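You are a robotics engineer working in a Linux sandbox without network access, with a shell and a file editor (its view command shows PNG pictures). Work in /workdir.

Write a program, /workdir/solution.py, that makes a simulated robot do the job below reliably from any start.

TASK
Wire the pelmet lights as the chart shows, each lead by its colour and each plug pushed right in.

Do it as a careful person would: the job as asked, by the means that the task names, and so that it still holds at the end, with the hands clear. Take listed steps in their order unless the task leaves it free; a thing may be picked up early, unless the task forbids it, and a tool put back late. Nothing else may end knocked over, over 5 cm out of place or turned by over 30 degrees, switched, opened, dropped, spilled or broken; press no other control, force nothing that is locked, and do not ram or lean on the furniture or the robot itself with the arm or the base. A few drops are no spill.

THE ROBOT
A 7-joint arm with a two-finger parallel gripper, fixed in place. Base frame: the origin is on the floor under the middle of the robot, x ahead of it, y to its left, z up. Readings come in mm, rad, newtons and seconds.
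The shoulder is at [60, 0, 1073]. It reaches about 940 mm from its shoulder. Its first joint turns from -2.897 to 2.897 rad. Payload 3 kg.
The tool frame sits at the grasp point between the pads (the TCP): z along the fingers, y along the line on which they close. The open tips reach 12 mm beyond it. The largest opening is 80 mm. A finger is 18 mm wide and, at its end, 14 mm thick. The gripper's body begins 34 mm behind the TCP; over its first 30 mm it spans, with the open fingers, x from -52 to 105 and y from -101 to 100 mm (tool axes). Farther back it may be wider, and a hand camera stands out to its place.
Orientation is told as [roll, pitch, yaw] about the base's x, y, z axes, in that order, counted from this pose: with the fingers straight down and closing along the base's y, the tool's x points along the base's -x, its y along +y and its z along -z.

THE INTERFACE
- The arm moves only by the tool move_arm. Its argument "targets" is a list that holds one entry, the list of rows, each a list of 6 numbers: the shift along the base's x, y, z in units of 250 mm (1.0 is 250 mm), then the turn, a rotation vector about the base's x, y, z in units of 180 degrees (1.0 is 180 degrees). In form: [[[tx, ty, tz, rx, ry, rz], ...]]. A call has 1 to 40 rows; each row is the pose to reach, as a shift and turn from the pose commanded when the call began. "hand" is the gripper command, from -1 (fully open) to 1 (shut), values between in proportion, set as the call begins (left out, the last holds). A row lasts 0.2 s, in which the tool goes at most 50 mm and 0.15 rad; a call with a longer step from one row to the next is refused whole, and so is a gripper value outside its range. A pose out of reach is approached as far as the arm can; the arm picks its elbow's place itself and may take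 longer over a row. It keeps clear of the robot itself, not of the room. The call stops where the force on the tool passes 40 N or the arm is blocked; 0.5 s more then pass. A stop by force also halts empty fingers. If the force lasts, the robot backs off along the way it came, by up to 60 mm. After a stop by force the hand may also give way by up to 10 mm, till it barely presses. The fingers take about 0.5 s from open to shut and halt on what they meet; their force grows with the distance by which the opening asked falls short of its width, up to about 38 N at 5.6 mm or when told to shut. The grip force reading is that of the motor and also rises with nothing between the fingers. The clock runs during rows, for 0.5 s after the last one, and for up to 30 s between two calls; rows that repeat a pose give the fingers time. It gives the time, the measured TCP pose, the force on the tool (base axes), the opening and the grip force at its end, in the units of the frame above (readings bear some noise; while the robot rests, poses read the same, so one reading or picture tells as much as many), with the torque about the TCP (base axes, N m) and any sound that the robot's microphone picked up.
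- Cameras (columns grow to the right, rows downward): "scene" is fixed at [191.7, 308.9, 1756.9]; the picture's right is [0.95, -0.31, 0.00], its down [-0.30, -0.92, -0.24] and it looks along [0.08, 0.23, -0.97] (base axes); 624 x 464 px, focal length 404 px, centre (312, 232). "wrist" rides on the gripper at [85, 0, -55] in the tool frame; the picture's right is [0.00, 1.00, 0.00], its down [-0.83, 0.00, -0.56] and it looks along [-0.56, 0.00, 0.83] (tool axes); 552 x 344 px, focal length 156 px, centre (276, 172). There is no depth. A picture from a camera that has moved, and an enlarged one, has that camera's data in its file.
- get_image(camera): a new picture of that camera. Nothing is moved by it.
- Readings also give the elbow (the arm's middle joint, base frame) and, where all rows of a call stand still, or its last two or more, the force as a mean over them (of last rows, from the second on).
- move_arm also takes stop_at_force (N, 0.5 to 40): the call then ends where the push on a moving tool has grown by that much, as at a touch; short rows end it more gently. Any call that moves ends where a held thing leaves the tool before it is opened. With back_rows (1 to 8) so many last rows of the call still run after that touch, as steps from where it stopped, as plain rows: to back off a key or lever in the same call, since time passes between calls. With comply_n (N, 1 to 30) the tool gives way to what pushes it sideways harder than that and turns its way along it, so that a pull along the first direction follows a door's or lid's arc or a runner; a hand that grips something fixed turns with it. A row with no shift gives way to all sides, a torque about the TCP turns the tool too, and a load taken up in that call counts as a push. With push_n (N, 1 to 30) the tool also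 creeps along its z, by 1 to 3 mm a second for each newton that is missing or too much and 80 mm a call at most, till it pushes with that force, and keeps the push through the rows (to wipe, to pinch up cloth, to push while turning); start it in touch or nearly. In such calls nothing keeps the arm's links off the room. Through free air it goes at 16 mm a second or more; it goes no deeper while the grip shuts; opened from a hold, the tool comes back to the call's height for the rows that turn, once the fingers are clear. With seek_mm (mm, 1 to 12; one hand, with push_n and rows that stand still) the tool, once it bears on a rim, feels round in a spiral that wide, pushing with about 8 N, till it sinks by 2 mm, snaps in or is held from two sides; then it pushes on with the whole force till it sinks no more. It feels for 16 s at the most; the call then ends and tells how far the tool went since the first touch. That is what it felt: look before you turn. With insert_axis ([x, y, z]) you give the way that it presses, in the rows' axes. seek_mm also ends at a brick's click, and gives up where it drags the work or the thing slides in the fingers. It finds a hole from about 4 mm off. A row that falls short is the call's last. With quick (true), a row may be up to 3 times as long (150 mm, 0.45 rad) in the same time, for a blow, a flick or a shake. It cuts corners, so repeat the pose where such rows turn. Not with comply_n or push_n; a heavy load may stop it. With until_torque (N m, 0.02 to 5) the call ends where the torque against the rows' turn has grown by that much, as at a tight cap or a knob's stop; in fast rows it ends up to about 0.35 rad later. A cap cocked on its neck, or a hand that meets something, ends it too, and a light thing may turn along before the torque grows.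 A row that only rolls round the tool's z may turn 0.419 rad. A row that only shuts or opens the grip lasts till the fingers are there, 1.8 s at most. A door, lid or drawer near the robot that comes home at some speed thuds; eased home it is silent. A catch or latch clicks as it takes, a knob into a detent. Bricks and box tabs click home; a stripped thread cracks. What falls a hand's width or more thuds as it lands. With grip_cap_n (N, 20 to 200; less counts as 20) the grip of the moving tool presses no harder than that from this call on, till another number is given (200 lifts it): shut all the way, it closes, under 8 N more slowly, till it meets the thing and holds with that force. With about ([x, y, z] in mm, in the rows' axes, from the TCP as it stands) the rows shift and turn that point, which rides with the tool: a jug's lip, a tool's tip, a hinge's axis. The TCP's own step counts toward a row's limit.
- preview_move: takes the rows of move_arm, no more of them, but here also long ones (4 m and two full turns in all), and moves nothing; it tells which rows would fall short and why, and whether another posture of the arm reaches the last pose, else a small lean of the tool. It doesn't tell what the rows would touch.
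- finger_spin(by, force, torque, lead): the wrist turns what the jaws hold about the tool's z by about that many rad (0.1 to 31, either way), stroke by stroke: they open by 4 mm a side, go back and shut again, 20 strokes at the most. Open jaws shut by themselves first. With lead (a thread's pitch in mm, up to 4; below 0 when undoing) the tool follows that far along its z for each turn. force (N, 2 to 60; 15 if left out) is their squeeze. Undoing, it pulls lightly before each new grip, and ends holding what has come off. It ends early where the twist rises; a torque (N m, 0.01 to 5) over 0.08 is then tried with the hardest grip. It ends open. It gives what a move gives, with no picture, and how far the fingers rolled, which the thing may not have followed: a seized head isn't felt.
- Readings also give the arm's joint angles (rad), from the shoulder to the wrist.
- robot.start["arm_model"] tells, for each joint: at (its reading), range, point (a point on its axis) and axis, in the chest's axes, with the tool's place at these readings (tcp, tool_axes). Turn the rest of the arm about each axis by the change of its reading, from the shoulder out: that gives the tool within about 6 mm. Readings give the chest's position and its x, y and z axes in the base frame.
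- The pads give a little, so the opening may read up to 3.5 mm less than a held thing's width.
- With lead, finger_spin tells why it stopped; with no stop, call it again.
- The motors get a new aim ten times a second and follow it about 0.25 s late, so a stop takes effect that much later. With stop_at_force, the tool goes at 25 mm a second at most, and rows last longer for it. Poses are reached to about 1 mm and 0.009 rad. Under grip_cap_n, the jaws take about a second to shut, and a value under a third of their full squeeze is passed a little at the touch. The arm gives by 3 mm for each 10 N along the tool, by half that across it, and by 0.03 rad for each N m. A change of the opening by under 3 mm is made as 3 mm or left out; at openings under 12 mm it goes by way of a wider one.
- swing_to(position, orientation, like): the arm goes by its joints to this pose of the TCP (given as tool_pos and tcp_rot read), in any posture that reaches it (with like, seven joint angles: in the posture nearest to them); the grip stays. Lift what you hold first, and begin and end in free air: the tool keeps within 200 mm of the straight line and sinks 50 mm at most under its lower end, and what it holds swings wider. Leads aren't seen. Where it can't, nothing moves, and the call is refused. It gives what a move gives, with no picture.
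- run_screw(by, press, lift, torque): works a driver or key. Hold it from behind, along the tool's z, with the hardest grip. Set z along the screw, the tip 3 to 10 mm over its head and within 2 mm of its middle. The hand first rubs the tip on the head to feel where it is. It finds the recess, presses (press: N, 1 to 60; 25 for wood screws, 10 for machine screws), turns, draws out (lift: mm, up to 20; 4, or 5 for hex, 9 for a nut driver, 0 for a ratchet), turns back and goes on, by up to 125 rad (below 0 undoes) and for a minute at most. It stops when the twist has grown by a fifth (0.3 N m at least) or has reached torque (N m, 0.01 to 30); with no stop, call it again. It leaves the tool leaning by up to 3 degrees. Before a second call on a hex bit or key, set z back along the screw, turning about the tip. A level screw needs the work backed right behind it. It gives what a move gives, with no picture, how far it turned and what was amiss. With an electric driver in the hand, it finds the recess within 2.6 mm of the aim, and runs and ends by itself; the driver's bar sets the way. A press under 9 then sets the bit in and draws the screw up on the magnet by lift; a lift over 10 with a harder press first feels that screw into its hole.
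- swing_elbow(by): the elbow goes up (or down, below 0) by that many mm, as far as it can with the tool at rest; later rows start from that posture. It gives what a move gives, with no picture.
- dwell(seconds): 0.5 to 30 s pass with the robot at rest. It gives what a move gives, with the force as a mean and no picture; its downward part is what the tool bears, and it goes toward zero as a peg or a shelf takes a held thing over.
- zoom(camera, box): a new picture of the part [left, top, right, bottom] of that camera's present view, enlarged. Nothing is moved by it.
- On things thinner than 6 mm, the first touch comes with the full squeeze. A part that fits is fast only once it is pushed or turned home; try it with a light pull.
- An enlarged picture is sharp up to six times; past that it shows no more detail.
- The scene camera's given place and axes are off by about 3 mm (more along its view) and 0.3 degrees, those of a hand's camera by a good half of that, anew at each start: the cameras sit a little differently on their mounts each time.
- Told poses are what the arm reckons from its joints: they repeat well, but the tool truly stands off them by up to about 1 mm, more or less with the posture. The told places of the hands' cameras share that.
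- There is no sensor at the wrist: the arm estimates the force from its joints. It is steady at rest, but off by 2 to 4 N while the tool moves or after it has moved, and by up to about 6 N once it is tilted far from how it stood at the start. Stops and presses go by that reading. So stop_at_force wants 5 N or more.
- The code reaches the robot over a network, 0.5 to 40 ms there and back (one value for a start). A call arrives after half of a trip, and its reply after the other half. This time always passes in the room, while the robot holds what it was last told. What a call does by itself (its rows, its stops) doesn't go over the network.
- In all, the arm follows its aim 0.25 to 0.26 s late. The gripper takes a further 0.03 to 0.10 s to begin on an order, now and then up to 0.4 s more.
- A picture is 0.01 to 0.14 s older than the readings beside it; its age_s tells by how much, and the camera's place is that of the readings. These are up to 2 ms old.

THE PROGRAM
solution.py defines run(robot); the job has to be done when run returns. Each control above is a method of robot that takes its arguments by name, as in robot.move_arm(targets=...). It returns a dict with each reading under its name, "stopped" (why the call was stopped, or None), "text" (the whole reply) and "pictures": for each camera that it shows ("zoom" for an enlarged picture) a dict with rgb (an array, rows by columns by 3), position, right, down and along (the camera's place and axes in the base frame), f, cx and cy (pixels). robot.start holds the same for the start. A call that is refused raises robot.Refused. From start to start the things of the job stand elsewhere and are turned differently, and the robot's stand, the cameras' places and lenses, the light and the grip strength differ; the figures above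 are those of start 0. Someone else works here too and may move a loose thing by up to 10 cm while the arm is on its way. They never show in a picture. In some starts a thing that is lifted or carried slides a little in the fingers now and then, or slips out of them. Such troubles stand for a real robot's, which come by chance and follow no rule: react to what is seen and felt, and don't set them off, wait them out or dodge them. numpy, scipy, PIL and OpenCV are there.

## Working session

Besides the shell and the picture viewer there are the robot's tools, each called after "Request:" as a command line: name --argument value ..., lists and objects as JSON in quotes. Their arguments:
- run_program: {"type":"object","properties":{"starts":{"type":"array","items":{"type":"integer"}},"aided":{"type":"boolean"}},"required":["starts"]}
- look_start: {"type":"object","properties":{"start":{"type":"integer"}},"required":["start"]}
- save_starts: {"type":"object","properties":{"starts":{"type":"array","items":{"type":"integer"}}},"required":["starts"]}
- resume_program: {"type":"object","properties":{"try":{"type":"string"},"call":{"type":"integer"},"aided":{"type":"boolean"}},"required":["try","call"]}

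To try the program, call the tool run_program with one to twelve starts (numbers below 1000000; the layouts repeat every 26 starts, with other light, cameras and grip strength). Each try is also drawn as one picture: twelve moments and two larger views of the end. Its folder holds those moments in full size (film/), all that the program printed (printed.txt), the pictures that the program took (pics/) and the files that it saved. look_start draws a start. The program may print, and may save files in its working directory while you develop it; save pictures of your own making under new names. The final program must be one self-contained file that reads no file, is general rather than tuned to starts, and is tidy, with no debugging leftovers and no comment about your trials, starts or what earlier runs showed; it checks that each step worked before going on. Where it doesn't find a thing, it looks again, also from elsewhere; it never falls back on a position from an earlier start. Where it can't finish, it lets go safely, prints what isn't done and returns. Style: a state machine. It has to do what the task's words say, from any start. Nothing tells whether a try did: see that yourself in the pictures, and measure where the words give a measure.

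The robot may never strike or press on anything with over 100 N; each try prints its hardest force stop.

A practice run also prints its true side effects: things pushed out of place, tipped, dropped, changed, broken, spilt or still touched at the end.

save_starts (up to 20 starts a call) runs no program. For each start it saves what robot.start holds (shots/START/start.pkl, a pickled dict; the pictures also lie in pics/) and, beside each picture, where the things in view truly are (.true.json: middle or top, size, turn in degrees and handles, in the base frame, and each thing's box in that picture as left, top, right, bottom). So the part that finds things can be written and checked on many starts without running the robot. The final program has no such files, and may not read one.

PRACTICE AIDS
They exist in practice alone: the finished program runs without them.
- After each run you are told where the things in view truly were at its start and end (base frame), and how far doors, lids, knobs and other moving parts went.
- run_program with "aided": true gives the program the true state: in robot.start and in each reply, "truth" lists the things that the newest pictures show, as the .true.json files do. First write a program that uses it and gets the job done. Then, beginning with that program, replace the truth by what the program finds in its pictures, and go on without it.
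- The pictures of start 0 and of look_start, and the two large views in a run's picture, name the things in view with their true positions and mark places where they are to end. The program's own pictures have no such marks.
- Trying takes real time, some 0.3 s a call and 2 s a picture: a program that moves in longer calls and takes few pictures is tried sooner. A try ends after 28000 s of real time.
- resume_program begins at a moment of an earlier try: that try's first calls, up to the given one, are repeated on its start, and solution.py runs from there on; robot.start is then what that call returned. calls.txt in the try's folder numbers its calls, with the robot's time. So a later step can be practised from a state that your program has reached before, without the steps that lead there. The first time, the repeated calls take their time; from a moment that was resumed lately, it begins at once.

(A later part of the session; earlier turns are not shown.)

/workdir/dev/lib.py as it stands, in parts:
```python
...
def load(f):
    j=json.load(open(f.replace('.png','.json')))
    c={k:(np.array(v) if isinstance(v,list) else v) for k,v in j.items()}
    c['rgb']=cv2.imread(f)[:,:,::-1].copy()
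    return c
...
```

```bash
cd /workdir; sed -n 1010,1380p solution.py
```

```text
def cable_grip(colour, place, twist, lean, reverse):
    """`place` is a row of a course."""
    heading = place[3] + np.pi + twist + np.pi * reverse
    at = np.r_[place[:2], fingertip_height(lean)]
    opening = 12 + (4.5 + 18 * abs(np.sin(twist))) / np.cos(twist)
    return Grip(colour, Pose(at, heading, lean), opening, twist, reverse, slack=place[4])


def socket_pose(hole, gap, lean=LEAN, roll=0.0, tip=TIP):
    """The hand's pose with the pin's tip `gap` before the hole; `tip` is told in the tool's axes."""
    pose = Pose(np.zeros(3), FACING, lean, roll)
    return pose.shifted(hole - gap * Y - pose.axes @ tip)


def socket_roll(arm, k):
    """The least roll with which the hand reaches the socket, or None."""
    for roll in rad([0, 7, -7, 14, -14, 20, -20, 26, -26]):
        poses = [socket_pose(SOCKETS[k] + up * Z, gap, LEAN, roll)
                 for gap, up in ((-20, 0), (-10, 0), (14, 0), (14, 50))]
        if arm.posture(poses[0]) is not None and all(arm.fits(pose, 26, 0) for pose in poses[1:]):
            return roll
    return None


def aloft(at, height):
    """A pose for carrying. The higher it is, the more the hand leans back, which the arm's reach asks for."""
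    return Pose(np.r_[at[:2], height], FACING, np.interp(height, [220, 600], [LEAN, rad(62)]))


def overlook(x):
    """A pose from which the camera sees a third of the table, and the sockets."""
    return Pose(np.array([x, -122, 290.0]), FACING, rad(-15))


def arc(spot, end, hang):
    """Points by which a lead that hangs over the spot is laid out from there, the hand going to `end`."""
    line = end - spot
    level, share = np.linalg.norm(line[:2]), np.linspace(0, 1, 6)[1:-1, None]
    angle, radius = share * np.arctan2(level, line[2]), 0.93 * hang * (1 - share) + np.linalg.norm(line) * share
    return spot + radius * (np.sin(angle) * line * [1, 1, 0] / level + np.cos(angle) * Z)


def stroke(points, width):
    """The part of the map under a line through the points."""
    line = np.round(points[:, :2] - MAP_CORNER[:2]).astype(np.int32)
    return cv2.polylines(np.zeros(MAP.shape[:2], np.uint8), [line], False, 1, width) > 0


class Planner:
    """Weighs the ways to take hold of a lead in a survey, and where to bring it.

    A lead that is dragged knots with the others. So it is lifted clear of the table, and its free plug
    is set down on a bare spot, before the held plug goes to its socket.
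    """

    def __init__(self, arm, survey, tried, snagged):
        self.arm, self.survey, self.tried, self.snagged = arm, survey, tried, snagged
        self.leads = np.any([survey.maps[colour] for colour in COLOURS], 0)

    # Where to take hold

    def _used(self, at, heading):
        """How often the hand was near these poses already, to no good."""
        return sum((np.linalg.norm((at - p.at)[..., :2], axis=-1) < 20) * (0.6 + 0.4 * np.cos(heading - p.heading) ** 8)
                   for p in self.tried)

    def _grip_cost(self, grip, room):
        """0 where the fingers have ample room, above 1 where they would meet something."""
        wide = grip.opening / 2 + 15
        zone = patches(grip.pose.at[None], np.array([grip.pose.heading]),
                       np.linspace(-10, 10, 8) + 8 * np.sin(grip.pose.lean), np.linspace(-wide, wide, 25))
        nearness = on_map(1 - np.minimum(room / 5, 1), zone)
        return nearness.max() + 20 * np.mean(nearness == 1) + self._used(grip.pose.at, grip.pose.heading)

    def _workable(self, grip):
        arm = self.arm
        return arm.fits(grip.pose, grip.opening, 5) and arm.way_to(grip.pose, grip.opening) is not None

    def _beside(self, plug):
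        """The map of the leads without this plug."""
        return self.leads & ~self.survey.outline(plug, 3) & ~stroke(self.survey.trace(plug)[:3], 10)

    def grip_to_plug_in(self, plug, limit):
        """The cost of the best grip from which the plug can be plugged in, and that grip; or None."""
        room = distance_to(self._beside(plug))
        grips = [plug_grip(plug, twist) for twist in rad([0, 12, -12, 24, -24, 33, -33])]
        grips = sorted(((self._grip_cost(grip, room) + abs(grip.twist), grip) for grip in grips), key=lambda g: g[0])
        return next((g for g in grips if g[0] < limit and self._workable(g[1])), None)

    def grips_to_move(self, colour, plug, course):
        """Grips near a loose end that the hand can make, the best first."""
        leans, grips = rad([0, 25, -25]), []
        if plug:
            beside = self._beside(plug)
            room, over_cables = distance_to(beside), distance_to(widened(distance_to(~beside) > 4, 4))
            for twist, lean, reverse in grid(rad([0, 18, -18, 35, -35]), leans, [0, 1]):
                low, high = (plug_grip(plug, twist, lean, bool(reverse), raised) for raised in (0, 5.6))
                cost = self._grip_cost(low, room)
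                grips.append((cost + abs(twist), low))
                grips.append((0.25 * (1 + cost) + self._grip_cost(high, over_cables) + abs(twist) + abs(lean), high))
        for n in np.flatnonzero(on_map(widened(self.survey.maps[colour], 1), course))[1::2]:
            room = distance_to(self.leads & ~stroke(course[max(n - 6, 0):n + 7], 11))
            for twist, lean, reverse in grid(rad([0, 20, -20, 38, -38, 55, -55]), leans, [0, 1]):
                grip = cable_grip(colour, course[n], twist, lean, bool(reverse))
                effort = 0.3 + grip.slack / 150 + 0.4 * (grip.slack > STIFF_LENGTH) + twist ** 2 + 0.2 * abs(lean)
                inwards = np.sin(grip.to_plug) > np.sin(grip.to_plug - twist) + 0.1
                grips.append((effort + 0.3 * inwards + self._grip_cost(grip, room), grip))
        return ((cost, grip) for cost, grip in sorted(grips, key=lambda g: g[0]) if self._workable(grip))

    # Where to set a plug down

    def _spots(self, colour, plugs, headings, costs, doubt, handy=True):
        """The numbers of the spots for a plug, the barest first. It may come to lie about `doubt` from its spot.

        With `handy`, only those from which the plug could be taken to be plugged in.
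        """
        near = 1 - np.minimum(distance_to(self.survey.others(colour)) / 25, 1)
        along, across = np.linspace(-20 - 2 * doubt, 20 + doubt, 9), np.linspace(-28 - doubt / 2, 28 + doubt / 2, 7)
        crowd = on_map(near, patches(plugs, headings, along, across))
        rim = on_map(self.survey.edge_distance, plugs) - 45 - doubt
        costs = costs + crowd.max(1) + 4 * crowd.mean(1) + np.clip(-rim / 15, 0, None) + self._used(plugs, headings)
        costs += np.clip(-np.sin(headings) - 0.3, 0, None)
        best_first = np.argsort(costs)[:min(np.isfinite(costs).sum(), 1500)]
        return (n for n in best_first if not handy or self._is_handy(plugs[n], headings[n], doubt))

    def _is_handy(self, at, heading, doubt):
        poses = [plug_grip(Plug("", at, heading + off)).pose for off in rad([0, -12, 12])]
        return (all(self.arm.room.hand_clearance(pose.shifted(doubt / 2 * Y), 30) > 15 for pose in poses)
                and all(self.arm.posture(pose.shifted(up * Z)) is not None for pose in poses for up in (0, HOVER)))

    # Whole plans

    def _stays_slack(self, grip, way):
        """Whether the lead is nowhere on the way drawn taut from a plug of it that is in."""
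        for plug in self.survey.seated(grip.colour):
            first, *later = (np.linalg.norm(pose.at - plug.point(RELIEF_END)) for pose in (grip.pose, *way))
            if max(later) > max(0.9 * (LEAD_LENGTH + RELIEF_END - grip.slack) - 20, first + 25):
                return False
        return True

    def _lift(self, grip):
        """Waypoints that peel the lead off the table, as far as a plug of it that is in allows; or None.

        If such a lead has snagged, it may run under another one, and is kept low.
        """
        seated, start = self.survey.seated(grip.colour), grip.pose.shifted(grip.way_out)
        middle = MAP[self.survey.maps[grip.colour]].mean(0)
        height = max(LEAD_LENGTH - grip.slack, grip.slack) + 35
        if seated:
            middle = np.array([0.65 * seated[0].at[0] + 0.35 * middle[0], -170])
            height = 120 if grip.colour in self.snagged else 380 - 0.6 * grip.slack
        for share in (1, 0.7, 0.4):
            over = np.array([share * np.clip(middle[0], -300, 300), np.clip(middle[1], -200, -150)])
            way = self.arm.way_to(aloft(over, min(height, 280)), 15, start=start, height=75)
            top = aloft(over, height)
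            if way and self.arm.way_is_clear([way[-1], top], 15) and self._stays_slack(grip, [*way, top]):
                return [*way, top]
        return None

    def plan_to_plug_in(self, grip, sockets):
        """The plan that brings the plug before one of the sockets, or None.

        Where there is no handy spot for the lead's other plug, any bare one will do.
        """
        lift = self._lift(grip)
        sockets = [k for k in sockets if lift and socket_roll(self.arm, k) is not None]
        for handy, k in product((True, False), sorted(sockets, key=lambda k: -abs(SOCKETS[k, 0]))):
            end = aloft(SOCKETS[k] - 90 * Y, 140)
            if self.survey.seated(grip.colour):
                return Plan(grip, lift, [end], k)
            plugs = grid(np.arange(-380, 401, 20), np.arange(-260, -109, 15), [7])
            line = plugs - end.at
            taut = np.linalg.norm(line, axis=1) / LEAD_LENGTH
            costs = np.where((taut > 0.6) & (taut < 0.88), 4 * np.abs(taut - 0.8), np.inf)
            spots = self._spots(grip.colour, plugs, np.arctan2(line[:, 1], line[:, 0]), costs, 35, handy)
            for n in islice(spots, 12 if handy else 60):
                points = [np.r_[plugs[n, :2], lift[-1].at[2]], *arc(plugs[n], end.at, LEAD_LENGTH)]
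                carry = [*(aloft(point, point[2]) for point in points), end]
                if self.arm.way_is_clear([lift[-1], *carry], 15):
                    return Plan(grip, lift, carry, k)
        return None

    def plan_to_move(self, colour, plug, course, on_top):
        """The plan that lays the lead so that one of its plugs is easy to take, or None."""
        grips = islice(self.grips_to_move(colour, plug, course), 5)
        return next(filter(None, (self._plan_to_lay(grip, on_top) for _, grip in grips)), None)

    def _plan_to_lay(self, grip, on_top):
        """A free lead that lies on top and is held near its plug is only shifted. Of any other free lead
        the longer end is laid out, and of a lead that is plugged in the loose end.
        """
        seated = self.survey.seated(grip.colour)
        shift = on_top and not seated and grip.slack <= STIFF_LENGTH
        far_end = not shift and not seated and grip.slack < LEAD_LENGTH / 2
        hang = LEAD_LENGTH - grip.slack if far_end else grip.slack
        lift = [] if shift else self._lift(grip)
        if lift is None:
            return None
        spots = grid(np.arange(-380, 401, 20), np.arange(-270, -89, 20), [7], rad(np.arange(0, 360, 15)))
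        plugs, headings = spots[:, :3], spots[:, 3]
        hands = plugs - (0.92 if far_end else 1) * hang * towards(headings)
        on_table = on_map(self.survey.edge_distance, hands) > 20 + 40 * far_end
        costs = np.where(on_table & (hands[:, 1] < -70), 0, np.inf)
        if far_end:
            costs += np.clip(-190 - (hands + plugs)[:, 1] / 2, 0, None) / 50
        if shift:
            turn = np.abs(wrap(headings - grip.to_plug + grip.twist))
            costs += 0.5 * turn + np.linalg.norm(hands - grip.pose.at, axis=1) / 200
        for plug in seated:
            line = hands - plug.point(-100)
            taut = np.linalg.norm(line, axis=1) / (LEAD_LENGTH - grip.slack - 100)
            bend = np.abs(wrap(headings - np.arctan2(line[:, 1], line[:, 0])))
            costs += np.where(taut < 0.9, 1.5 * (1 - taut) + bend, np.inf)
        doubt = 0 if hang <= STIFF_LENGTH else 35
        for n in islice(self._spots(grip.colour, plugs, headings, costs, doubt), 12):
            for lean in (grip.pose.lean, 0.0)[:1 + (grip.slack > 0)]:
                heading = headings[n] + np.pi * (grip.reverse != far_end)
                end = Pose(np.r_[hands[n, :2], fingertip_height(lean) + 1.5 + grip.raised], heading, lean)
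                carry = self._way_down(lift[-1] if lift else grip.pose.shifted(grip.way_out), plugs[n], end, hang)
                if carry and self._stays_slack(grip, carry):
                    return Plan(grip, lift, carry)
        return None

    def _way_down(self, start, spot, end, hang):
        """Waypoints that set the plug on the spot and the hand at `end`, drawing the cable straight; or None."""
        if hang <= STIFF_LENGTH:
            down = [end.shifted(14 * Z + 0.3 * (spot - end.at) * [1, 1, 0]), end]
        else:
            points = [spot + (hang + 30) * Z, *arc(spot, end.at, hang)]
            down = [aloft(p, p[2]) if p[2] > 300 else replace(end, at=p + 15 * Z) for p in points] + [end]
        way = self.arm.way_to(down[0], 15, start=start, height=75)
        if way and self.arm.way_is_clear([*down, end.shifted(HOVER * Z)], 26):
            return way + down[1:]
        return None

# ------------------------------------------------------------------------------------ the handwork

STANDOFF = 11.0
HOME = SHOULDER - PIN_TIP
CABLE, PLUG, PLUG_ON_EDGE = (0.8, 7), (11.5, 14.8), (17.2, 19)  # the openings at which the fingers hold them
FINGERS_AT_FACE = 14.5  # how deep a well held plug's tip would be as the fingertips reach the module


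def held_plug(views):
    """How the plug sits in the fingers, from pictures told in the axes of a well held plug, from the TCP.

    Its front upper edge, its rear lower edge and the gap between the pads show against the white
    module in one picture or another.
    """
    middle = np.array([GRIP_BEHIND_MIDDLE, 0, -GRIP_ABOVE_AXIS])
    across, outwards = np.arange(-10, 10, 0.1), np.arange(0, 18, 0.1)

    def white_behind(end):
        sheet = plane(middle + end * (SHOULDER - ROUNDING) * X - 10 * Y, Y, end * Z, 20, 18, 0.1)
        shade = np.max([view.sample(blurred(view.rgb.min(2), 1) + 1, sheet) for view in views], 0)
        return (shade > 0.5 * np.percentile(shade, 90)) | (shade == 0)

    def edge(white, at, half_width):
        shows = np.convolve(white[:, np.abs(across - at) < half_width].mean(1) > 0.5, np.ones(10), "valid") == 10
        if not shows.any():
            raise Trouble("the plug does not show in the fingers")
        return outwards[shows.argmax()]

    front, rear = white_behind(1), white_behind(-1)
    above = edge(front, 0, 3.5)
    gap = across[front[(outwards > above - 1) & (outwards < above + 3)].mean(0) > 0.4]
    side = (gap[0] + gap[-1]) / 2 if len(gap) else 0.0
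    below = min(edge(rear, side + off, 0.4) for off in (-4.2, 4.2))
    pitch = np.arcsin(np.clip(((above + below) / 2 - PLUG_HALF_WIDTH) / (SHOULDER - ROUNDING), -0.5, 0.5))
    return Plug("", middle + [0, side, (above - below) / 2], 0.0, pitch)


class Hands:
    """Takes hold of leads, lays them down and plugs them in, checking each step."""

    def __init__(self, arm):
        self.arm = arm

    def take(self, plan):
        grip = plan.grip
        self.arm.travel(grip.pose.shifted(HOVER * Z), opening=grip.opening)
        if grip.slack:
            self._take_cable(grip)
        else:
            self._take_plug(grip, [PLUG, PLUG_ON_EDGE] if plan.socket is None else [PLUG])

    def _take_plug(self, grip, widths):
        """Look from two heights, for the plug may have been moved or stand tilted; then shut on it."""
        arm, plug, sights = self.arm, grip.plug, []
        for first_look in (True, False):
            view = arm.look(plug.surroundings(36))
            masks = lead_masks(view.rgb, 24)
            sights.append((view, masks[grip.colour]))
            plug, match = lying_plug(sights, plug)
            turned, sure = right_way_round(plug, view, masks)
            if match < 0.4 or first_look and (match < 0.5 or turned is not plug and sure > 0.6):
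                raise Trouble(f"the {grip.colour} plug is not where it was seen")
            pose = self._pose_to_take(plug, grip)
            arm.go(pose.shifted(25 * Z))
        self._shut_at(pose, pose, widths)

    def _pose_to_take(self, plug, grip):
        """The planned grip on the plug as it now lies, turned or set upright a little if the arm needs that."""
        for turn, upright in sorted(rad(grid([0, -6, 6, -12, 12], [0, 3, 6])), key=np.linalg.norm):
            lean = grip.pose.lean - upright * np.sign(grip.pose.lean)
            pose = plug_grip(plug, grip.twist + turn, lean, grip.reverse, grip.raised).pose
            if abs(grip.twist + turn) < rad(40) and self.arm.way_is_clear(
                    [self.arm.pose, pose.shifted(25 * Z), pose], grip.opening, 1):
                return pose
        raise Trouble(f"the {grip.colour} plug lies out of reach")

    def _take_cable(self, grip):
        """Look from both sides, for the cable may have been moved or lie raised; then shut on it."""
        arm, pose = self.arm, grip.pose
        spot, sideways = np.r_[pose.at[:2], 0], towards(pose.heading + FACING - grip.twist)
        cut = plane(spot - 25 * sideways - 15 * Z, sideways, Z, 50, 80, 0.5)
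        shows, hover = np.ones(cut.shape[:2], np.uint8), arm.pose
        for side in (32, -32):
            stands = [hover.shifted(share * side * sideways) for share in (1, 0.6, 0.3)]
            arm.go(next((p for p in stands if arm.way_is_clear([hover, p], grip.opening)), hover))
            view = arm.look(spot + grid([-36, 36], [-36, 36], [0, 30]))
            shows &= view.sample(lead_masks(view.rgb)[grip.colour].astype(np.float32), cut) > 0.5
        count, labels = cv2.connectedComponents(shows)
        places = [cut[labels == n].mean(0) for n in range(1, count) if (labels == n).sum() > 40]
        places = [place for place in places if place[2] > -6]
        if not places:
            raise Trouble(f"the {grip.colour} lead is not where it was seen")
        place = min(places, key=lambda place: np.linalg.norm((place - spot) * [1, 1, 0.5]))
        raised = place[2] > 12
        pose = replace(pose, at=np.r_[place[:2], pose.at[2] + raised * (place[2] - 9)])
        if not arm.way_is_clear([arm.pose, pose.at_height(hover.at[2]), pose], grip.opening, 1):
            raise Trouble(f"the {grip.colour} lead lies too near the board")
        arm.go(pose.at_height(hover.at[2]), pose.shifted(18 * Z))
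        self._shut_at(pose, pose if raised else pose.shifted(-5 * Z), [CABLE])

    def _shut_at(self, pose, lowest, widths):
        arm = self.arm
        arm.feel(lowest, 7)
        if arm.measured.at[2] > pose.at[2] + 3.2:
            raise Trouble("a finger came down on something")
        width, arm.wary = arm.set_opening(0), True
        if not any(least < width < most for least, most in widths):
            raise Trouble(f"the fingers shut to {width:.0f} mm, which is not what they were to hold")

    def carry(self, plan):
        arm = self.arm
        arm.glide(arm.pose.shifted(plan.grip.way_out), *plan.lift)
        if plan.socket is None:
            arm.glide(*plan.carry[:-1], plan.carry[-1].shifted(15 * Z))
            arm.feel(plan.carry[-1], 8)
        else:
            arm.glide(*plan.carry)

    def _holds_aloft(self):
        return self.arm.opening == 0 and self.arm.reading["opening"] > CABLE[0] and self.arm.pose.at[2] > 25

    def put_down(self):
        """Lay what the hand holds on the table before the board; a hanging lead is laid out lengthwise."""
        arm = self.arm
        x, _, z = arm.pose.at
        if not self._holds_aloft():
            return
        if z > 420:
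            end = np.array([x - 420 * np.sign(x + 0.01), -150, 120])
            arm.glide(*[aloft(p, p[2]) for p in (*arc(np.array([x, -170, 7]), end, z), end)])
        end = Pose(np.r_[np.clip(arm.pose.at[0], -330, 330), -125, fingertip_height(LEAN) + 3], FACING, LEAN)
        arm.travel(end.shifted(15 * Z), height=75)
        arm.feel(end, 8)

    def lower(self):
```

```bash
cd /workdir; sed -n 1380,1680p solution.py
```

```text
    def lower(self):
        """What could not be put down is at least brought straight down, as far as there is room."""
        arm = self.arm
        if self._holds_aloft():
            way = arm.pose.line_to(arm.pose.at_height(24), 15, 1)
            arm.go(*takewhile(lambda pose: arm.room.hand_clearance(pose, 26) > 6, way))

    def let_go(self):
        """Open the fingers, widely where there is room, and draw them straight back."""
        arm, pose = self.arm, self.arm.pose
        arm.set_opening(max(50 if arm.room.hand_clearance(pose, 50) > 15 else 24, arm.reading["opening"]))
        back = -pose.axes[:, 2] if pose.lean > 0 and pose.at[2] > 40 else Z
        arm.go(pose.shifted(35 * back), step=12)

    def shake_off(self):
        """A cable can ride on a finger's sloping inner side; it slides off as the open hand tips each way."""
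        arm = self.arm
        x, y, _ = arm.pose.at
        for heading, share in ((arm.pose.heading, 1), (FACING, 1), (FACING, 0.7), (FACING, 0.3)):
            level = Pose(np.array([share * x, min(y, -150), 105]), heading)
            tips = [replace(level, roll=roll) for roll in rad([0, 42, -42, 0])]
            if arm.way_is_clear(tips, 80) and arm.visit(level, height=75):
                arm.go(*tips, opening=80)
                return

    def withdraw(self):
        """Get away from the table and the board as far as the posture allows, and then into the usual posture."""
        arm = self.arm
        x, y, z = arm.pose.at
        with suppress(OutOfReach):
            arm.go(arm.pose.at_height(max(z, 70)), replace(arm.pose, at=np.array([x, min(y, -130), max(z, 280)])))
        arm.swing(overlook(np.clip(x, -200, 200)))

    def _sight(self, k, roll):
        """Look at the held plug from above the hole and from below it, where the hole shows too.

        Gives the hole, the plug's tip in the tool's axes, and the plug's pitch.
        """
        arm, level, views = self.arm, Pose(0, 0.0, LEAN).axes, []
        for up in (11, -13):
            arm.go(socket_pose(SOCKETS[k] + up * Z, STANDOFF, LEAN, roll), step=10)
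            at, axes = arm.measured.at, arm.measured.axes @ level.T
            view = arm.look(at + grid([0], [-20, 20], [-22, 14]) @ axes.T)
            views.append(view.told_in(at, axes))
        hole, plug = find_hole(view, SOCKETS[k], 4, 6.0), held_plug(views)
        return SOCKETS[k] if hole is None else hole, plug.point(PIN_TIP) @ level, plug.pitch

    def plug_in(self, k):
        """Push the held plug in till it snaps; if it won't, try a little higher, lower and tilted.

        Gives whether it is known to be home, which it is not if the fingers came up against the module.
        """
        arm, roll = self.arm, socket_roll(self.arm, k)
        arm.travel(socket_pose(SOCKETS[k] + 11 * Z, STANDOFF, LEAN, roll))
        for up, tilt in ((0, 0), (0, -3), (2, 0), (-2, 3)):
            if arm.reading["opening"] < PLUG[0] - 0.5:
                raise Trouble("the plug has slipped")
            hole, tip, pitch = self._sight(k, roll)
            leans = np.linspace(np.clip(LEAN - pitch + rad(tilt), rad(13), rad(37)), LEAN, 7)
            lean = next((v for v in leans if arm.fits(socket_pose(hole, HOME, v, roll, tip), 26, 0)), LEAN)
            if abs(lean + pitch - LEAN) > rad(9):
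                raise Trouble("the plug sits askew in the fingers")
            arm.go(socket_pose(hole + up * Z, STANDOFF - 3, lean, roll, tip), step=8)
            snapped, fingers_touch = self._press(hole, tip)
            if snapped or fingers_touch:
                return not fingers_touch
            arm.go(arm.pose.shifted(-20 * Y), step=5)
        raise Trouble("the plug does not snap in")

    def _press(self, hole, tip):
        """Push straight on; once the pin is in the hole, again and harder, and hardest if it hasn't snapped.

        Gives whether the plug snapped in, and whether the fingers came up against the module.
        """
        arm, snapped = self.arm, False
        for force, step in ((22, 1.5), (30, 1.0), (36, 0.6)):
            arm.feel(arm.pose.shifted(24 * step * Y), force, step)
            snapped |= "snap" in arm.reading["text"]
            depth = (arm.measured.at + arm.measured.axes @ tip - hole)[1]
            if force >= 30 if snapped else depth < 2:
                break
        return snapped, depth > FINGERS_AT_FACE

    def press_home(self, k, gap):
        """Take a plug that stands in its socket, `gap` short of home, and push it on. Gives whether it is home.

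        Unless it snaps, it is tried with a light pull, and if it comes out it is plugged in anew.
        """
        arm, roll = self.arm, socket_roll(self.arm, k)
        pose = socket_pose(SOCKETS[k], HOME + gap + 1, LEAN, roll)
        arm.travel(pose.shifted(-35 * pose.axes[:, 2]), opening=26)
        self._shut_at(pose, pose, [PLUG])
        snapped, fingers_touch = self._press(SOCKETS[k], TIP)
        if not snapped:
            if not arm.feel(arm.pose.shifted(-24 * Y), 13, 1.0):
                return self.plug_in(k)
            _, fingers_touch = self._press(SOCKETS[k], TIP)
        return not fingers_touch

# ------------------------------------------------------------------------------- the state machine

class Job:
    """Each state is a method that does one step and gives the next state."""

    MOST_SURVEYS, MOST_TROUBLES = 60, 35

    def __init__(self, robot):
        self.arm = Arm(robot)
        self.hands = Hands(self.arm)
        self.plugs_in = self.arm.room.plugs_in
        self.chart = self.table = self.plan = None
        self.after_trouble = self.find_board
        self.arm_turns = iter((None, 0.8, 0.0, -0.8, -1.6))
        self.surveys = self.troubles = self.idle_surveys = self.shakes = 0
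        self.attempts = dict.fromkeys(COLOURS, 0)
        self.presses = [0] * len(SOCKETS)
        self.pressed_home, self.snagged = set(), set()
        self.tried = []

    def run(self):
        senseless_picture = (ValueError, IndexError, cv2.error)
        state = self.find_board
        while state:
            try:
                state = state()
            except (Trouble, self.arm.robot.Refused, *senseless_picture) as trouble:
                print(f"Step {state.__name__} did not work: {trouble}")
                self.troubles += 1
                state = self.recover if state != self.recover else self.finish

    def find_board(self):
        """Look with both cameras. If the board doesn't show plainly, turn the arm out of the way and look again."""
        arm = self.arm
        arm.frame = Frame()
        for turn in self.arm_turns:
            if turn is not None:
                bearing, heading = arm.kinematics.bearing(arm.pose.at), arm.pose.heading
                goal = arm.kinematics.bearing(np.array(arm.robot.start["tool_pos"])) + turn
                aside = Pose(arm.kinematics.shoulder + 380 * towards(goal), heading + goal - bearing)
                arm.move(arm.pose.at_height(OVER_ALL), aside.at_height(OVER_ALL))
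            for camera in ("scene", "wrist"):
                frame, score = find_board(arm.look(camera=camera))
                if score > 1.8:
                    arm.frame = frame
                    return self.read_chart
        return self.finish

    def read_chart(self):
        arm, self.after_trouble = self.arm, self.read_chart
        for x in (None, 0, -250, 250):
            if x is not None and not arm.visit(aloft(np.array([x, -190]), 480)):
                continue
            for camera in ("scene", "wrist"):
                self.chart = read_chart(arm.look(CHART_SHEET[::100, ::124].reshape(-1, 3), camera))
                if self.chart:
                    return self.measure_sockets
        return self.find_board

    def measure_sockets(self):
        arm, views, self.after_trouble = self.arm, [], self.measure_sockets
        for shift in (0 * X, 30 * X + 15 * Z):
            for x, y, z, turn, lean in SOCKET_VIEWS:
                if arm.visit(Pose(shift + [x, y, z], FACING + rad(turn), rad(lean)), height=140):
                    views.append(arm.look())
            found = locate_sockets(views) if views else None
            if found:
                board, arm.camera_errors["wrist"] = found
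                arm.frame = arm.frame.moved(board[:3], board[3])
                return self.survey
        return self.find_board

    def survey(self):
        """Look at the whole table, from other places if the last survey showed nothing to do."""
        arm, views, self.after_trouble = self.arm, [], self.survey
        self.surveys += 1
        places = ((200, 0, -200), (165, 35, -165), (185, -35, -185))[self.idle_surveys % 3]
        for x in places if arm.pose.at[0] > 0 else places[::-1]:
            arm.travel(overlook(x))
            views.append(arm.look(np.r_[grid([x - 260, x + 260], [-335], [0]), grid([x], [10], [60])]))
        self.table = Survey(views, self.chart, self.plugs_in)
        if self.table.lead_on_hand() and self.shakes < 4:
            arm.wary = True
            return self.shake_off
        if arm.jolted:
            self.pressed_home.clear()
            self.presses = [0] * len(SOCKETS)
        self.shakes, arm.wary, arm.jolted = 0, False, False
        self.plugs_in.clear()
        self.plugs_in.update(self.table.plugs_in)
        self.pressed_home &= {k for k in self.plugs_in if self.table.gaps[k] < RIGHT_IN}
        if not self.unfinished_sockets() or self.surveys >= self.MOST_SURVEYS:
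            return self.finish
        return self.press_home if self.sockets_to_press() else self.choose

    def empty_sockets(self, colour):
        return [k for k, wanted in enumerate(self.chart) if wanted == colour and k not in self.plugs_in]

    def unfinished_sockets(self):
        return [k for k in range(len(SOCKETS)) if k not in self.pressed_home]

    def sockets_to_press(self):
        return [k for k in self.unfinished_sockets() if k in self.plugs_in and self.presses[k] < 3]

    def choose(self):
        """Finish a begun lead first. Else take one that lies on top, those nearest the board first."""
        table, planner, options = self.table, Planner(self.arm, self.table, self.tried, self.snagged), []
        unfinished = [colour for colour in COLOURS if self.empty_sockets(colour)]
        for colour in unfinished:
            others, ends = [other for other in COLOURS if other != colour], []
            for plug, course in table.courses(colour):
                under = table.length_under(plug, set(others) & set(unfinished)) if plug else 0.0
                rank = under / 150 - 8 * len(table.seated(colour)) + 0.8 * self.attempts[colour]
                found = plug and planner.grip_to_plug_in(plug, 1.2 + 0.3 * self.attempts[colour])
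                ends.append((rank, plug, course, found))
            nearness = np.mean([course[0, 1] for _, _, course, _ in ends] or [0])
            urgent = nearness > -110 and not any(found for *_, found in ends)
            on_top = not self.attempts[colour] and not any(table.length_under(p, others) for p in table.plugs[colour])
            for rank, plug, course, found in ends:
                rank -= nearness / 200
                if found:
                    plan = partial(planner.plan_to_plug_in, found[1], self.empty_sockets(colour))
                    options.append((rank + 0.5 * found[0], plan))
                plan = partial(planner.plan_to_move, colour, plug, course, on_top)
                options.append((rank + (-1 if urgent else 1.5) + course[0, 1] / 300 + (plug is None), plan))
        self.plan = next(filter(None, (plan() for _, plan in sorted(options, key=lambda option: option[0]))), None)
        if self.plan:
            self.idle_surveys = 0
            return self.take
        self.idle_surveys += 1
        self.tried.clear()
        return self.survey if self.idle_surveys < 4 else self.finish

    def take(self):
        self.tried.append(self.plan.grip.pose)
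        self.attempts[self.plan.grip.colour] += 1
        self.hands.take(self.plan)
        return self.carry

    def carry(self):
        try:
            self.hands.carry(self.plan)
        except Trouble:
            self.snagged.add(self.plan.grip.colour)
            raise
        return self.leave_lead if self.plan.socket is None else self.plug_in

    def leave_lead(self):
        self.hands.let_go()
        return self.shake_off if self.plan.grip.slack > STIFF_LENGTH else self.survey

    def plug_in(self):
        colour, k = self.plan.grip.colour, self.plan.socket
        if self.hands.plug_in(k):
            self.pressed_home.add(k)
        self.plugs_in[k] = seated_plug(k, colour)
        self.attempts[colour] = 0
        self.snagged.discard(colour)
        self.tried.clear()
        return self.leave_plug

    def press_home(self):
        k = self.sockets_to_press()[0]
        self.presses[k] += 1
        if self.hands.press_home(k, self.table.gaps[k]):
            self.pressed_home.add(k)
        return self.leave_plug

    def leave_plug(self):
        self.hands.let_go()
        self.arm.wary = False
        return self.survey

    def shake_off(self):
        self.shakes += 1
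        self.hands.shake_off()
        return self.survey

    def recover(self):
        """Put down what the hand holds, let go, and get back into free air."""
        arm, hands = self.arm, self.hands
        if self.after_trouble != self.find_board:
            arm.wary = True
            for step in (hands.put_down, hands.lower, hands.let_go, hands.shake_off, hands.withdraw):
                with suppress(Trouble, arm.robot.Refused):
                    step()
        return self.after_trouble if self.troubles < self.MOST_TROUBLES else self.finish

    def finish(self):
        if self.table is None:
            print("Not done: no lead is wired, as the board, its chart or the table could not be made out.")
            return None
        for k in self.unfinished_sockets():
            fault = "is not pushed right into" if k in self.plugs_in else "is missing from"
            print(f"Not done: the {self.chart[k]} plug {fault} socket {SOCKET_NAMES[k]}.")
        if not self.unfinished_sockets():
            print("All leads are wired as the chart shows, and each plug is right in.")
        return None


def run(robot):
    Job(robot).run()
```

```bash
cd /workdir; cat > dev/sheet.py <<'EOF'
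import sys, json, glob, os
import numpy as np
from PIL import Image, ImageDraw
run, a, b, out = sys.argv[1], int(sys.argv[2]), int(sys.argv[3]), sys.argv[4]
mode = sys.argv[5] if len(sys.argv) > 5 else "all"
files = sorted(glob.glob(f"runs/{run}/pics/*.png"), key=lambda f: int(os.path.basename(f).split("_")[0]))
ims = []
for f in files:
    n = int(os.path.basename(f).split("_")[0])
    if not a <= n <= b: continue
    j = json.load(open(f[:-4] + ".json"))
    z = j["position"][2]
    if mode == "survey" and z < 1050: continue
    if mode == "close" and z > 1050: continue
    im = Image.open(f).convert("RGB")
    im.thumbnail((330, 260))
    ImageDraw.Draw(im).text((3, 3), f"{n} {np.round(j['position'])}", fill=(255, 255, 0))
    ims.append(im)
cols = 6
rows = (len(ims) + cols - 1) // cols
h = max(i.size[1] for i in ims)
sheet = Image.new("RGB", (cols * 330, rows * h))
for k, im in enumerate(ims):
    sheet.paste(im, (k % cols * 330, k // cols * h))
sheet.save(out)
print(len(ims), sheet.size)
EOF
cat runs/039_start1040/pics/997_zoom.json; python3 dev/sheet.py 039_start1040 0 700 /tmp/s1.png survey; python3 dev/sheet.py 039_start1040 700 1400 /tmp/s2.png survey
```

```text
{"position": [552.2, 336.0, 878.4], "right": [-0.951, -0.3093, -0.0012], "down": [-0.2555, 0.7836, 0.5664], "along": [-0.1742, 0.5389, -0.8242], "f": 555.8, "cx": 127.9, "cy": 183.4, "age_s": 0.094}85 (1980, 3675)
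93 (1980, 3296)
```

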